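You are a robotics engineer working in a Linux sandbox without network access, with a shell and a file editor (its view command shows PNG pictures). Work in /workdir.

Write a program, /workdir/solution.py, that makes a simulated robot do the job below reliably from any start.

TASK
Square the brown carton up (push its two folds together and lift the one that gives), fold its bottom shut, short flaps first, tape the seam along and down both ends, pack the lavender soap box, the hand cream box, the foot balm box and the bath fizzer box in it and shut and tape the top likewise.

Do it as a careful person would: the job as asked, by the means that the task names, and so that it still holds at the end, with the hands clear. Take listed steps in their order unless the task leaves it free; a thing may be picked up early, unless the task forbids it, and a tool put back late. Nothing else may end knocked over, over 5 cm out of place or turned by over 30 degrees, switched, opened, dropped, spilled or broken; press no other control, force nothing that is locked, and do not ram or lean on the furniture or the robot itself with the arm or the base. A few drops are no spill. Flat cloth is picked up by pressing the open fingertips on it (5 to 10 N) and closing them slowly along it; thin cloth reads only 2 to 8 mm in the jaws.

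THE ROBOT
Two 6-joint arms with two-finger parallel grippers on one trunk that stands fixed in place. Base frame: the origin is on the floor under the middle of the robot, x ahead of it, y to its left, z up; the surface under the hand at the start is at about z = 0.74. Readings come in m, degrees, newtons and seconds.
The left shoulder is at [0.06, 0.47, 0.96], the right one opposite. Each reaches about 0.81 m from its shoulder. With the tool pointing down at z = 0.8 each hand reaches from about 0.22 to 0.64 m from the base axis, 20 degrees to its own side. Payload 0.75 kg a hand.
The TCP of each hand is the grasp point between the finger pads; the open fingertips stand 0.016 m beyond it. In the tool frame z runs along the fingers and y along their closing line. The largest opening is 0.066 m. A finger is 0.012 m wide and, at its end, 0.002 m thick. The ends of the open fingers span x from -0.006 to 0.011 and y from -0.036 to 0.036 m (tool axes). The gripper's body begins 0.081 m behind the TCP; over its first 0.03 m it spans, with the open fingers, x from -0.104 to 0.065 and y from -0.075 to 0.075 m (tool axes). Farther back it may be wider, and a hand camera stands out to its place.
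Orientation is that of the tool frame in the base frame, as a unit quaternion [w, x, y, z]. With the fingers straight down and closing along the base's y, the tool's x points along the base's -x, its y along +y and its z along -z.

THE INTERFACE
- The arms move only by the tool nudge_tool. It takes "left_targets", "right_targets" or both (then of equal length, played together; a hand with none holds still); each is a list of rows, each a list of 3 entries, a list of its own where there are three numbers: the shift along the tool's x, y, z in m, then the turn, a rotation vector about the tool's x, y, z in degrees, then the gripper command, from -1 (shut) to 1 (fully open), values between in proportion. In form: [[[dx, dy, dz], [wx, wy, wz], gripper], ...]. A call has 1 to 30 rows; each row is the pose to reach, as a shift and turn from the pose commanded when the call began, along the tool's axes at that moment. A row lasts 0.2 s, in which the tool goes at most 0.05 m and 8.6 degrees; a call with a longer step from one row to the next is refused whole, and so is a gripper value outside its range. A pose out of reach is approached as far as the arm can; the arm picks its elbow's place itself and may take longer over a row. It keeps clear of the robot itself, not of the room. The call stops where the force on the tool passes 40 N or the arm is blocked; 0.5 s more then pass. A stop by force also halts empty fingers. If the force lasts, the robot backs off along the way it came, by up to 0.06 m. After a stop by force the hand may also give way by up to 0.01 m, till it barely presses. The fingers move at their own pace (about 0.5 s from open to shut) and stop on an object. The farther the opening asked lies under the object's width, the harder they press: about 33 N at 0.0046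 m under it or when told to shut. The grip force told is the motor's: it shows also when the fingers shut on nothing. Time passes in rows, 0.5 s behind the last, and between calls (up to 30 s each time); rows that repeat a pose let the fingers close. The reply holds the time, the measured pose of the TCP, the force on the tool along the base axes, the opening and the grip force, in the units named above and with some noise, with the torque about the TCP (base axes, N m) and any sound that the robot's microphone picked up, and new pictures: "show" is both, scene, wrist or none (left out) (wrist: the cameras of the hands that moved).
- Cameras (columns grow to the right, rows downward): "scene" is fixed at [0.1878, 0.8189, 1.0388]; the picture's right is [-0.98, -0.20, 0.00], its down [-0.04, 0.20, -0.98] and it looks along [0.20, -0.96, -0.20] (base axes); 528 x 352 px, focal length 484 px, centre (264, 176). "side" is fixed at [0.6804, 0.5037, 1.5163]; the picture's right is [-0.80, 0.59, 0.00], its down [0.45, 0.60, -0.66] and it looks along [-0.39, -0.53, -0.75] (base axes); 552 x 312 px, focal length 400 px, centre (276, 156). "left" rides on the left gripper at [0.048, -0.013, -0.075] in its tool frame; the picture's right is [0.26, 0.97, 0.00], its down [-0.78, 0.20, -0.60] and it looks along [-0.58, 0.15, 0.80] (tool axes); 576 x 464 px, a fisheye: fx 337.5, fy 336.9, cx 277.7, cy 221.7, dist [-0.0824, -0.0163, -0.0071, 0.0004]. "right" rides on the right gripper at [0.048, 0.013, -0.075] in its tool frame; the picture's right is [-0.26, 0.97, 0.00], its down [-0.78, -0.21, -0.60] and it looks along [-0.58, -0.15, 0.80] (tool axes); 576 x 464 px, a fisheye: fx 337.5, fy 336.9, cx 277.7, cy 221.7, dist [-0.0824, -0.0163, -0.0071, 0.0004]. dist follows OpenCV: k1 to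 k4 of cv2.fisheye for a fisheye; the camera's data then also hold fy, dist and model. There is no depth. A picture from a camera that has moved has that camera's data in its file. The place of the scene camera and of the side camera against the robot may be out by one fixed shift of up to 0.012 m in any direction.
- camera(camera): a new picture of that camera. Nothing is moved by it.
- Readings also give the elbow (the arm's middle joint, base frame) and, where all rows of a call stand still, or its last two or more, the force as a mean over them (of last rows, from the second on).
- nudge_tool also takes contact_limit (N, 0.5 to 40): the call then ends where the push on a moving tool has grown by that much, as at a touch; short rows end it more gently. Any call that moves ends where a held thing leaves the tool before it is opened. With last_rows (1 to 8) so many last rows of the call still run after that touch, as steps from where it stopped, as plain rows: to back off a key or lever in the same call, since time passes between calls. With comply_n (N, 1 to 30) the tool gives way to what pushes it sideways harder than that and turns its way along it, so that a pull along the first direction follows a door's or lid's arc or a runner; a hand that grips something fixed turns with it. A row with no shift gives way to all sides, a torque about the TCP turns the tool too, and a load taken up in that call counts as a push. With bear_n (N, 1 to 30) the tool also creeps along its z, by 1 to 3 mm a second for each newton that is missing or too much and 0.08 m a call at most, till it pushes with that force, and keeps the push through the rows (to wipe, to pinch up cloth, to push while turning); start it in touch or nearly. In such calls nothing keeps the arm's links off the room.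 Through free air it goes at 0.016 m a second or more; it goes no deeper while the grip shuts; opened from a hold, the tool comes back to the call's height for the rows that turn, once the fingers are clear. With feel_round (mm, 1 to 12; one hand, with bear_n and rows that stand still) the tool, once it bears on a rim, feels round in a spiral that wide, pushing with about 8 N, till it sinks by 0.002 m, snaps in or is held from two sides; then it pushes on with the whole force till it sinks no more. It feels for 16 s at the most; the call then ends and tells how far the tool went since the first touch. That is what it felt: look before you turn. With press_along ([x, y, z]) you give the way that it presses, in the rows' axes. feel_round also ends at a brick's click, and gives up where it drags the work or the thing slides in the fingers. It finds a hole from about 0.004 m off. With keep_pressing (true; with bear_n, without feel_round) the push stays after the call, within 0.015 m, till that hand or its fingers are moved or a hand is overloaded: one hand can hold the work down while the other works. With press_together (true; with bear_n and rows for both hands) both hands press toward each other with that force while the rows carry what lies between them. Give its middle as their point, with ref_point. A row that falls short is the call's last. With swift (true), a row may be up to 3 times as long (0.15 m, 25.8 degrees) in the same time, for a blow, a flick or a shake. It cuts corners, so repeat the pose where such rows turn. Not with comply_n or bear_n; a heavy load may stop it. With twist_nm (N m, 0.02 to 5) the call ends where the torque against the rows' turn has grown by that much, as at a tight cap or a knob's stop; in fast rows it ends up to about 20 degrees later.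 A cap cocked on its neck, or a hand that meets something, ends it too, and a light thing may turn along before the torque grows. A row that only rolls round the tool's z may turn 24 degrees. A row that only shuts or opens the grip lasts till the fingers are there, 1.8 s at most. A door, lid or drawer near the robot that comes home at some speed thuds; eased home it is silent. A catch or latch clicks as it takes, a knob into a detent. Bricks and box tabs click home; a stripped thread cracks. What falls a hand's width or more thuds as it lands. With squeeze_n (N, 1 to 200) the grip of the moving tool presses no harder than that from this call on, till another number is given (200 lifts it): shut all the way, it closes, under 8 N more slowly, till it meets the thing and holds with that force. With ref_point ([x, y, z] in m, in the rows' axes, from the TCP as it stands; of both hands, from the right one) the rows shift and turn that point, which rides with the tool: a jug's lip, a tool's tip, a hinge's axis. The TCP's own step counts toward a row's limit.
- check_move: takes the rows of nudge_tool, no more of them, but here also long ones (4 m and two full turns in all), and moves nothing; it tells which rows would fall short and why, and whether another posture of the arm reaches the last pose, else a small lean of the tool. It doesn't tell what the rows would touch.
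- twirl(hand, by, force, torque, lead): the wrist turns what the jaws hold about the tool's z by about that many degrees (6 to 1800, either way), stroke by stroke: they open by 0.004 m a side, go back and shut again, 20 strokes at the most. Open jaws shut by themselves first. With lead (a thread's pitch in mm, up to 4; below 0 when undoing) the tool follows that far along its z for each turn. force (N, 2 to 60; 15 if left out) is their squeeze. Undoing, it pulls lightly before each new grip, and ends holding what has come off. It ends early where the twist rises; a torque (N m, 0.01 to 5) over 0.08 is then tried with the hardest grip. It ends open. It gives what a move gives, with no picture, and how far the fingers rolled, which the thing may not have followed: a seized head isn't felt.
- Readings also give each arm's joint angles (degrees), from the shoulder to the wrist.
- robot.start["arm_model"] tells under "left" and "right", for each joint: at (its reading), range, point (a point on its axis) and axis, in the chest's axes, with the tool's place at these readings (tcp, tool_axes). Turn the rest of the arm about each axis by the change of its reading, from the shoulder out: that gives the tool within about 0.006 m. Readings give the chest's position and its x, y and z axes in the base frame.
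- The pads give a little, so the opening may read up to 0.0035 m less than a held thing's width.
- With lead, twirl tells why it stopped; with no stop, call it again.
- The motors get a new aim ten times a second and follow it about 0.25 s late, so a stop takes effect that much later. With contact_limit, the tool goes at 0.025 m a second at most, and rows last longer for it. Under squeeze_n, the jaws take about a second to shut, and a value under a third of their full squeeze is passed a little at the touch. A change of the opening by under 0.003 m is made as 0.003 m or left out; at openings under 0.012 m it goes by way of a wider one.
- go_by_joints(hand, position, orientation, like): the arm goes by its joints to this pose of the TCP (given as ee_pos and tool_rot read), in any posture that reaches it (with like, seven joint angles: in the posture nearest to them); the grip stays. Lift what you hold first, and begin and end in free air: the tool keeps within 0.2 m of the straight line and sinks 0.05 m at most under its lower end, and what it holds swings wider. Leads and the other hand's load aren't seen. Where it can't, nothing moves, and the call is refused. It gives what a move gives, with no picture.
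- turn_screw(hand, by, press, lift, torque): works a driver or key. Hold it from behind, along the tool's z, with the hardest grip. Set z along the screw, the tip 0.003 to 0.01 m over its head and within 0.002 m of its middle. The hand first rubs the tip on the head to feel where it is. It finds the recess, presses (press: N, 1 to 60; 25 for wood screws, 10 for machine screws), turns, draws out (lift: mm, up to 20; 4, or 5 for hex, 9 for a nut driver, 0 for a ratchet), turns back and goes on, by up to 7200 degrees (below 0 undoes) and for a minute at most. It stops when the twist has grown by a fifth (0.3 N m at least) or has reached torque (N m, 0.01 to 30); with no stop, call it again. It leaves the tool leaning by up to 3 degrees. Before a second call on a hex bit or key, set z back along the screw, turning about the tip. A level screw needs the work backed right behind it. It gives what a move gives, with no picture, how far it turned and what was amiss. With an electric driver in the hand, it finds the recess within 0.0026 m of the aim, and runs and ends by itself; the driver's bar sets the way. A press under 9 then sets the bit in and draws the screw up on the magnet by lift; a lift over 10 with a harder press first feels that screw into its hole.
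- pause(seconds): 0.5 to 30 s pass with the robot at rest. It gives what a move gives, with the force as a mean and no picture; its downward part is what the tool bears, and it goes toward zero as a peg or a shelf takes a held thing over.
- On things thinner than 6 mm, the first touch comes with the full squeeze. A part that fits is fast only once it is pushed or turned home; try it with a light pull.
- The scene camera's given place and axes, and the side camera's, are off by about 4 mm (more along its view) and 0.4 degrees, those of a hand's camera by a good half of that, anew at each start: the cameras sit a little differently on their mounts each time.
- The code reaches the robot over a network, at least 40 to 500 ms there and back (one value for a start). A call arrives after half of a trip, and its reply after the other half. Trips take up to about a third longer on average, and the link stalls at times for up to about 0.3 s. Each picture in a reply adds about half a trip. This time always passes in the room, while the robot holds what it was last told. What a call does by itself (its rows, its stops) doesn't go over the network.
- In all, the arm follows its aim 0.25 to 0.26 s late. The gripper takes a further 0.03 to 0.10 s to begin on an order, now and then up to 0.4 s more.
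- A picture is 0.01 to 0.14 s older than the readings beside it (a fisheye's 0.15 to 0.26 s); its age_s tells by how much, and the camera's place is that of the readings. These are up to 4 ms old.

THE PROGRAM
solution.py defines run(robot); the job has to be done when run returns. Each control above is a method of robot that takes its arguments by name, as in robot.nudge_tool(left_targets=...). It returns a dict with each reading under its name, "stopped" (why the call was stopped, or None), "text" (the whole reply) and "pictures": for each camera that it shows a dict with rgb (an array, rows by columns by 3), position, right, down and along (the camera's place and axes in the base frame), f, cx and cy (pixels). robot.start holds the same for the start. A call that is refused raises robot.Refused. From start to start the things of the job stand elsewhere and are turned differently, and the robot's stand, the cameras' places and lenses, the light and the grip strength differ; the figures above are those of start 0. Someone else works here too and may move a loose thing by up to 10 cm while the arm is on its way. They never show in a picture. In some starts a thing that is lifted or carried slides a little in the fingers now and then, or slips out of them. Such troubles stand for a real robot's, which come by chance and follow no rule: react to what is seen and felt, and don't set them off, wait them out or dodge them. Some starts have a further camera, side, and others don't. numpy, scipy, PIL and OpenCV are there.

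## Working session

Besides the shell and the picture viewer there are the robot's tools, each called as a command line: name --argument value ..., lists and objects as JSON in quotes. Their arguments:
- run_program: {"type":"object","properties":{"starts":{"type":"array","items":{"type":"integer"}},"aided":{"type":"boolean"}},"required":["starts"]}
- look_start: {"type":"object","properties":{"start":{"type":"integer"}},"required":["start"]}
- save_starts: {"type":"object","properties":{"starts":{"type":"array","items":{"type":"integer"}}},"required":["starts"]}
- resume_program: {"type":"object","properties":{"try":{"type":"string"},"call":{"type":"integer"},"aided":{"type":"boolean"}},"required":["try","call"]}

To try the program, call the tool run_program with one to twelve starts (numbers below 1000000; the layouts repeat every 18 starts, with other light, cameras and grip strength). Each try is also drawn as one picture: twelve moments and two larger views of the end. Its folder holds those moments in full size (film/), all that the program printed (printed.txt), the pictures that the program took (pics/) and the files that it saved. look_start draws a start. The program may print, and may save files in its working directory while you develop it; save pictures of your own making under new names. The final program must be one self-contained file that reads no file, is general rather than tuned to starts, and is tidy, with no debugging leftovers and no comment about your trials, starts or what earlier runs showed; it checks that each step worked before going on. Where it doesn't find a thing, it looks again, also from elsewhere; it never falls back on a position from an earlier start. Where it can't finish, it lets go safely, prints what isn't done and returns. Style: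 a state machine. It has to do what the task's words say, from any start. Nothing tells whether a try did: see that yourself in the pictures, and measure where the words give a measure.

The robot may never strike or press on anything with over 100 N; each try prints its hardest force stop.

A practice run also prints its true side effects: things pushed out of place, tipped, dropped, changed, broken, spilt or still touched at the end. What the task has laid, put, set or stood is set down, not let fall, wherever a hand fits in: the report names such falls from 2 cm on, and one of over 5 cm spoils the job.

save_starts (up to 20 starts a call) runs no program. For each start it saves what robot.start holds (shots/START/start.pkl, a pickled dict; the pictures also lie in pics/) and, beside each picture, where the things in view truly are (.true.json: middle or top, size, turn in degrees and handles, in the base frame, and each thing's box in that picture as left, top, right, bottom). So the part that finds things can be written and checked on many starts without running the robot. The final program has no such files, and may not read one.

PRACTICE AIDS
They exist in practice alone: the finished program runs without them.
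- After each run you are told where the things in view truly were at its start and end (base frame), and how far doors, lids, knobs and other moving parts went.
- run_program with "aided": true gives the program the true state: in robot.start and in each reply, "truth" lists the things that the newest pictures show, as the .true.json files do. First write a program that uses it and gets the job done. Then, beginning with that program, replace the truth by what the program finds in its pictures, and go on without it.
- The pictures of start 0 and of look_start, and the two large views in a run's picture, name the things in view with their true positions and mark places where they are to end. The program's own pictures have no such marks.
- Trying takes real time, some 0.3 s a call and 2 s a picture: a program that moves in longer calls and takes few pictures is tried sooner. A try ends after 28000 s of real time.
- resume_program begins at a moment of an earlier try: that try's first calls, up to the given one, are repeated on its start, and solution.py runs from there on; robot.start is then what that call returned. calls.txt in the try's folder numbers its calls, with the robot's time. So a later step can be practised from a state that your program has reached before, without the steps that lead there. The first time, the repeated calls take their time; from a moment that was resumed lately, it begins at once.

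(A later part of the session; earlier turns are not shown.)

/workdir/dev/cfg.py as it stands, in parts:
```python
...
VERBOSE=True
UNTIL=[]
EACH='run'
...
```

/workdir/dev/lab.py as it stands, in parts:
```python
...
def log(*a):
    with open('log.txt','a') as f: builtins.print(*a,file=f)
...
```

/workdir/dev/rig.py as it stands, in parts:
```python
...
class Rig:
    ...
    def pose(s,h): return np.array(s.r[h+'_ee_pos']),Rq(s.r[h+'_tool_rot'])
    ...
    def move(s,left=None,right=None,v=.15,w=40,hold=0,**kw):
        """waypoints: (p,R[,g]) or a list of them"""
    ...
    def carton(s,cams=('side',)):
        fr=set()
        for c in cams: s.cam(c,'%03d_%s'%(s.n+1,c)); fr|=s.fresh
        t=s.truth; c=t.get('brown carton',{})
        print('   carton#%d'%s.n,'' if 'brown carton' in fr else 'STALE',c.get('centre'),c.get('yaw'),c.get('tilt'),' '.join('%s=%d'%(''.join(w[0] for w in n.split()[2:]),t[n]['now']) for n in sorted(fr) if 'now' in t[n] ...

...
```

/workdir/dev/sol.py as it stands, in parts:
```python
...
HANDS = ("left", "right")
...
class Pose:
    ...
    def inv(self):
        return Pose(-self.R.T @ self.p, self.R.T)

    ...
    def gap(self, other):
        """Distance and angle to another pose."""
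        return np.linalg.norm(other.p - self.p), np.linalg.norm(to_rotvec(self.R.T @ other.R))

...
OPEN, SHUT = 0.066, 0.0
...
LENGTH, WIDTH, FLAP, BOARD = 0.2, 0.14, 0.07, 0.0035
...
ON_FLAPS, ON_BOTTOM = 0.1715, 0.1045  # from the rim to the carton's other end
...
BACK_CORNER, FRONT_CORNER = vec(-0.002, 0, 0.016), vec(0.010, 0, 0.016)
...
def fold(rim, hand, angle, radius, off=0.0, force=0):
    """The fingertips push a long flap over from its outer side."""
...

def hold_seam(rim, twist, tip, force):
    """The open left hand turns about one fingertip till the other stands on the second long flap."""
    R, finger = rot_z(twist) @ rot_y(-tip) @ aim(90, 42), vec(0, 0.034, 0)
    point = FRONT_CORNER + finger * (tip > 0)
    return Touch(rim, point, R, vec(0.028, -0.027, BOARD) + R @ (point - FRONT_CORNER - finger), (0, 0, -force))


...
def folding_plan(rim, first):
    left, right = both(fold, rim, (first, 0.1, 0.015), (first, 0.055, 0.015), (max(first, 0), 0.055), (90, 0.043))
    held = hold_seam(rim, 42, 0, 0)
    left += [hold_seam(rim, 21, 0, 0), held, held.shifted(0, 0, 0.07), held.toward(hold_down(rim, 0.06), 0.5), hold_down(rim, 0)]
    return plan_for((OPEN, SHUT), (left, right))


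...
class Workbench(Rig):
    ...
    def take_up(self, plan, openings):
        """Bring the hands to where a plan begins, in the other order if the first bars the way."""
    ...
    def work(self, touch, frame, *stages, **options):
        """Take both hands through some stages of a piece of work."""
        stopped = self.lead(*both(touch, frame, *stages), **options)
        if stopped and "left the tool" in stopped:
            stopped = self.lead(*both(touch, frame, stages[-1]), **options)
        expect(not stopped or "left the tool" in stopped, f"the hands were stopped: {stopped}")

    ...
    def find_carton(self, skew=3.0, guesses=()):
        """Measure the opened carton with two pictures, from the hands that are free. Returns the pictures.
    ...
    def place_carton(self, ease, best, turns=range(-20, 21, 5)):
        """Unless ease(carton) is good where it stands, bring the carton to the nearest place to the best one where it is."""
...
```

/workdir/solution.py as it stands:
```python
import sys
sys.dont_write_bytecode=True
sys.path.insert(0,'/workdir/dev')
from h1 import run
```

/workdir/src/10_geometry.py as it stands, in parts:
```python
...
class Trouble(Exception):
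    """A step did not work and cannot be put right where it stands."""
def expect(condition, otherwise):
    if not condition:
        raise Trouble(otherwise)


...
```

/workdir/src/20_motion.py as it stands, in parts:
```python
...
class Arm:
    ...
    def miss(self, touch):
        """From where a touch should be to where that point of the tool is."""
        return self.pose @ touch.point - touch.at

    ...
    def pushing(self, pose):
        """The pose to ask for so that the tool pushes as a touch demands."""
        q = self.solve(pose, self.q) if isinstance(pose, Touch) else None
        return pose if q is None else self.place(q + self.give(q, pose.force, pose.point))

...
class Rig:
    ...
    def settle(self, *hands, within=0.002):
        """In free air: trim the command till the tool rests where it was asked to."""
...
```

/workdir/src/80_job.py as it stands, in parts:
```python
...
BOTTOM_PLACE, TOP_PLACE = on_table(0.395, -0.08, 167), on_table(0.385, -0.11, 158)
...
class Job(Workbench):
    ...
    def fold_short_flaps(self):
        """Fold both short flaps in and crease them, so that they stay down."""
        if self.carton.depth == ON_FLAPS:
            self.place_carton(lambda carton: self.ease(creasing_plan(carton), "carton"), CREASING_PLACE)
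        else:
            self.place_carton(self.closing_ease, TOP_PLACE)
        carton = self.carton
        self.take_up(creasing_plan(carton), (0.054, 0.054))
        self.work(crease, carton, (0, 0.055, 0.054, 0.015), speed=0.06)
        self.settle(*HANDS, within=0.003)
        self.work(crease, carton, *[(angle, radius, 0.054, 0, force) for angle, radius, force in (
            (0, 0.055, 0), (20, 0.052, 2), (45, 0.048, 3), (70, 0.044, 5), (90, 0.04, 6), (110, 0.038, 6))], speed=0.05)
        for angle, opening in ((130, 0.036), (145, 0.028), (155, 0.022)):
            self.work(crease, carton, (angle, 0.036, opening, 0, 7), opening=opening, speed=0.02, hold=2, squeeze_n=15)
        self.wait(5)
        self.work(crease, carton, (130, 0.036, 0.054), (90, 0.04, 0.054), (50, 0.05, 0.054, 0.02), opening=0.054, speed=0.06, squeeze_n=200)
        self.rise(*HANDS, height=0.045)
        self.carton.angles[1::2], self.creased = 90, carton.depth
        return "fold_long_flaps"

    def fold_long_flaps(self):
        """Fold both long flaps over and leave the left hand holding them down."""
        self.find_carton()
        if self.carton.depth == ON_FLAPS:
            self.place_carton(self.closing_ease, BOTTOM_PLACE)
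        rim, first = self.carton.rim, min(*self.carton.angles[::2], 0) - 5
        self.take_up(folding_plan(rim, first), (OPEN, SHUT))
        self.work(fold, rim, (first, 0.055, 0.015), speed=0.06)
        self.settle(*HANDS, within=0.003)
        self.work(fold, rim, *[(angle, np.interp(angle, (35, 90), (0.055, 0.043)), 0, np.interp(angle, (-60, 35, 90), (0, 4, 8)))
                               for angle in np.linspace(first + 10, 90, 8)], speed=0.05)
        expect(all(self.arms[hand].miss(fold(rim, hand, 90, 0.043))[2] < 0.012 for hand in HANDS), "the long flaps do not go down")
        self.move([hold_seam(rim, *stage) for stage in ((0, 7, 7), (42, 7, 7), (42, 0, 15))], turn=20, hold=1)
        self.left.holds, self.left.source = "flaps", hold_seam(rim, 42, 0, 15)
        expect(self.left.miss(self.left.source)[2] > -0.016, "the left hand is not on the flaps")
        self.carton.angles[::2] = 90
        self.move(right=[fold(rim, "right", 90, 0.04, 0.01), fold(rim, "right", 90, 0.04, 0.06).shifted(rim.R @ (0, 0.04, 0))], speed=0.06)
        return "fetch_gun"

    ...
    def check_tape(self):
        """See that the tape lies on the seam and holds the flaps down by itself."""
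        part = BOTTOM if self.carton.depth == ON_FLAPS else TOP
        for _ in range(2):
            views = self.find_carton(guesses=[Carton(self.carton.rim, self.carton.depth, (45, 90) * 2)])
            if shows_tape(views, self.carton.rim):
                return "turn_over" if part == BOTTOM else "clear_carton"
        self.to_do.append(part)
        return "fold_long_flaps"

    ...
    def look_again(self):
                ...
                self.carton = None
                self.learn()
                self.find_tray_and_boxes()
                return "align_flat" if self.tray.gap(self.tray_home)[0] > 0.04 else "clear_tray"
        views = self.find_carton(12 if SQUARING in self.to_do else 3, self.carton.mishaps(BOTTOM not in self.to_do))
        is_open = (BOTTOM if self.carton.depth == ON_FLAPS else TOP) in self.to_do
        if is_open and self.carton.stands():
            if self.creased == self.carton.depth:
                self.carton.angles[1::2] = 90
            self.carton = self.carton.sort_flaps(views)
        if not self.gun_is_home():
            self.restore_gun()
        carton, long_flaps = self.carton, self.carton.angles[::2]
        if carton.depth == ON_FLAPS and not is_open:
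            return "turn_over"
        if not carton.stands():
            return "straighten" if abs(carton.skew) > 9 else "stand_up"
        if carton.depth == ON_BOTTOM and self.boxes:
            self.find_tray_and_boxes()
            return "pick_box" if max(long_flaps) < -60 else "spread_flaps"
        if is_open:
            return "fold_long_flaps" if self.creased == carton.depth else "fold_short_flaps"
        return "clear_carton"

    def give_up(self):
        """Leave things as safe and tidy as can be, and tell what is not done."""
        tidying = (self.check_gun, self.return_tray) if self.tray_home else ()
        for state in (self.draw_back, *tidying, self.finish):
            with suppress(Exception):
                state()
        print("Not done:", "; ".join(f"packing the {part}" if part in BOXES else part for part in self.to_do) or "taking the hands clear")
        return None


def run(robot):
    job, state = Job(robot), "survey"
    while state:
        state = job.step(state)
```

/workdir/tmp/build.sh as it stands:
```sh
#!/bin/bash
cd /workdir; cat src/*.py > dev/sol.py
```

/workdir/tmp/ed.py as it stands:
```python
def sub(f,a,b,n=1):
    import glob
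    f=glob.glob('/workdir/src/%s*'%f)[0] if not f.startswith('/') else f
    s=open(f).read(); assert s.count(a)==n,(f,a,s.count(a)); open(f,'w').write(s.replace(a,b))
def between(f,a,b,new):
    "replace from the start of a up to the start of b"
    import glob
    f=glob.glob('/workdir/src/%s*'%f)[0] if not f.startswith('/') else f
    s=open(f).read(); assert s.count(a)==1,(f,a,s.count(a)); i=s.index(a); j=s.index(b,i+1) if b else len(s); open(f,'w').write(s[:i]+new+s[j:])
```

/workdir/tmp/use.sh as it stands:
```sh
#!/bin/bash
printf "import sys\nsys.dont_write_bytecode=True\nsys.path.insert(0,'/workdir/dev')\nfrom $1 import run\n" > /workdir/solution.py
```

resume_program --try "102_start44" --call 252 --aided true

```text
start 44: the program ran to its end; ended at 641 s after 83 calls; force stops 0; side effects: care tray was pushed out of place; care carton left bottom is still touched; care carton front bottom is still touched; picture: runs/105_start44/film.png
truly, at the start (base frame, m): brown carton middle [0.506, -0.222, 0.742], turned -73.0 degrees; lavender soap box middle [0.604, 0.171, 0.759], turned 157.0 degrees; brown carton inside top [0.463, -0.235, 0.813], turned -73.0 degrees; hand cream box middle [0.565, 0.096, 0.761], turned 157.0 degrees; foot balm box middle [0.48, 0.231, 0.758], turned 157.0 degrees; bath fizzer box middle [0.439, 0.156, 0.769], turned 157.0 degrees; brown carton left bottom flap middle [0.418, -0.218, 0.748], turned to 0.0 degrees (shut 90.0, open 0.0); grey gift tray middle [0.526, 0.162, 0.746], turned 157.0 degrees; brown carton front bottom flap middle [0.424, -0.248, 0.742], turned to 0.0 degrees (shut 90.0, open 0.0); brown carton left wall middle [0.497, -0.193, 0.748], turned to 2.0 degrees (shut 90.0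, open 0.0); brown carton left top flap middle [0.576, -0.169, 0.748], turned to 0.0 degrees (shut 90.0, open 0.0); brown carton back bottom flap middle [0.465, -0.381, 0.751], turned to 0.0 degrees (shut 90.0, open 0.0); brown carton front top flap middle [0.589, -0.197, 0.742], turned to 0.0 degrees (shut 90.0, open 0.0); brown carton right bottom flap middle [0.477, -0.409, 0.744], turned to -0.0 degrees (shut 90.0, open 0.0); brown carton back wall middle [0.547, -0.356, 0.751], turned to 178.0 degrees (shut 90.0, open 0.0)
truly, at the end (base frame, m): brown carton middle [0.349, -0.231, 0.858], turned -13.0 degrees; lavender soap box middle [0.574, 0.252, 0.759], turned 157.0 degrees; brown carton inside top [0.362, -0.169, 0.913], turned -13.0 degrees; hand cream box middle [0.535, 0.177, 0.761], turned 157.0 degrees; foot balm box middle [0.45, 0.311, 0.758], turned 157.0 degrees; bath fizzer box middle [0.409, 0.236, 0.769], turned 157.0 degrees; brown carton left bottom flap middle [0.299, -0.154, 0.902], turned to 111.3 degrees (shut 90.0, open 0.0); brown carton back wall middle [0.386, -0.094, 0.88], turned to 92.8 degrees (shut 90.0, open 0.0); brown carton back bottom flap middle [0.383, -0.108, 0.965], turned to 1.5 degrees (shut 90.0, open 0.0); brown carton front bottom flap middle [0.354, -0.206, 0.921], turned to 77.9 degrees (shut 90.0, open 0.0); brown carton left wall middle [0.268, -0.14, 0.869], turned to 87.2 degrees (shut 90.0, open 0.0); brown carton right bottom flap middle [0.431, -0.182, 0.912], turned to 96.2 degrees (shut 90.0, open 0.0); brown carton back top flap middle [0.389, -0.082, 0.795], turned to -0.5 degrees (shut 90.0, open 0.0); brown carton left top flap middle [0.271, -0.128, 0.787], turned to -0.0 degrees (shut 90.0, open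 0.0); brown carton right wall middle [0.467, -0.185, 0.869], turned to 87.2 degrees (shut 90.0, open 0.0); brown carton front top flap middle [0.353, -0.214, 0.774], turned to 8.3 degrees (shut 90.0, open 0.0)
truly, parts that move: brown carton left bottom flap turns from 90 (shut) to 0 (open) degrees: 0 at the start, 0 to 167.4 on the way, 111.3 at the end; brown carton front bottom flap turns from 90 (shut) to 0 (open) degrees: 0 at the start, -0.1 to 77.9 on the way, 77.9 at the end; brown carton left wall turns from 90 (shut) to 0 (open) degrees: 2 at the start, 2 to 133.8 on the way, 87.2 at the end; brown carton left top flap turns from 90 (shut) to 0 (open) degrees: 0 at the start, 0 to 0 on the way, -0 at the end; brown carton back bottom flap turns from 90 (shut) to 0 (open) degrees: 0 at the start, -8.9 to 14.2 on the way, 1.5 at the end; brown carton front top flap turns from 90 (shut) to 0 (open) degrees: 0 at the start, -0.5 to 8.3 on the way, 8.3 at the end; brown carton right bottom flap turns from 90 (shut) to 0 (open) degrees: -0 at the start, -0 to 161 on the way, 96.2 at the end; brown carton back wall turns from 90 (shut) to 0 (open) degrees: 178 at the start, 46.2 to 178 on the way, 92.8 at the end
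```

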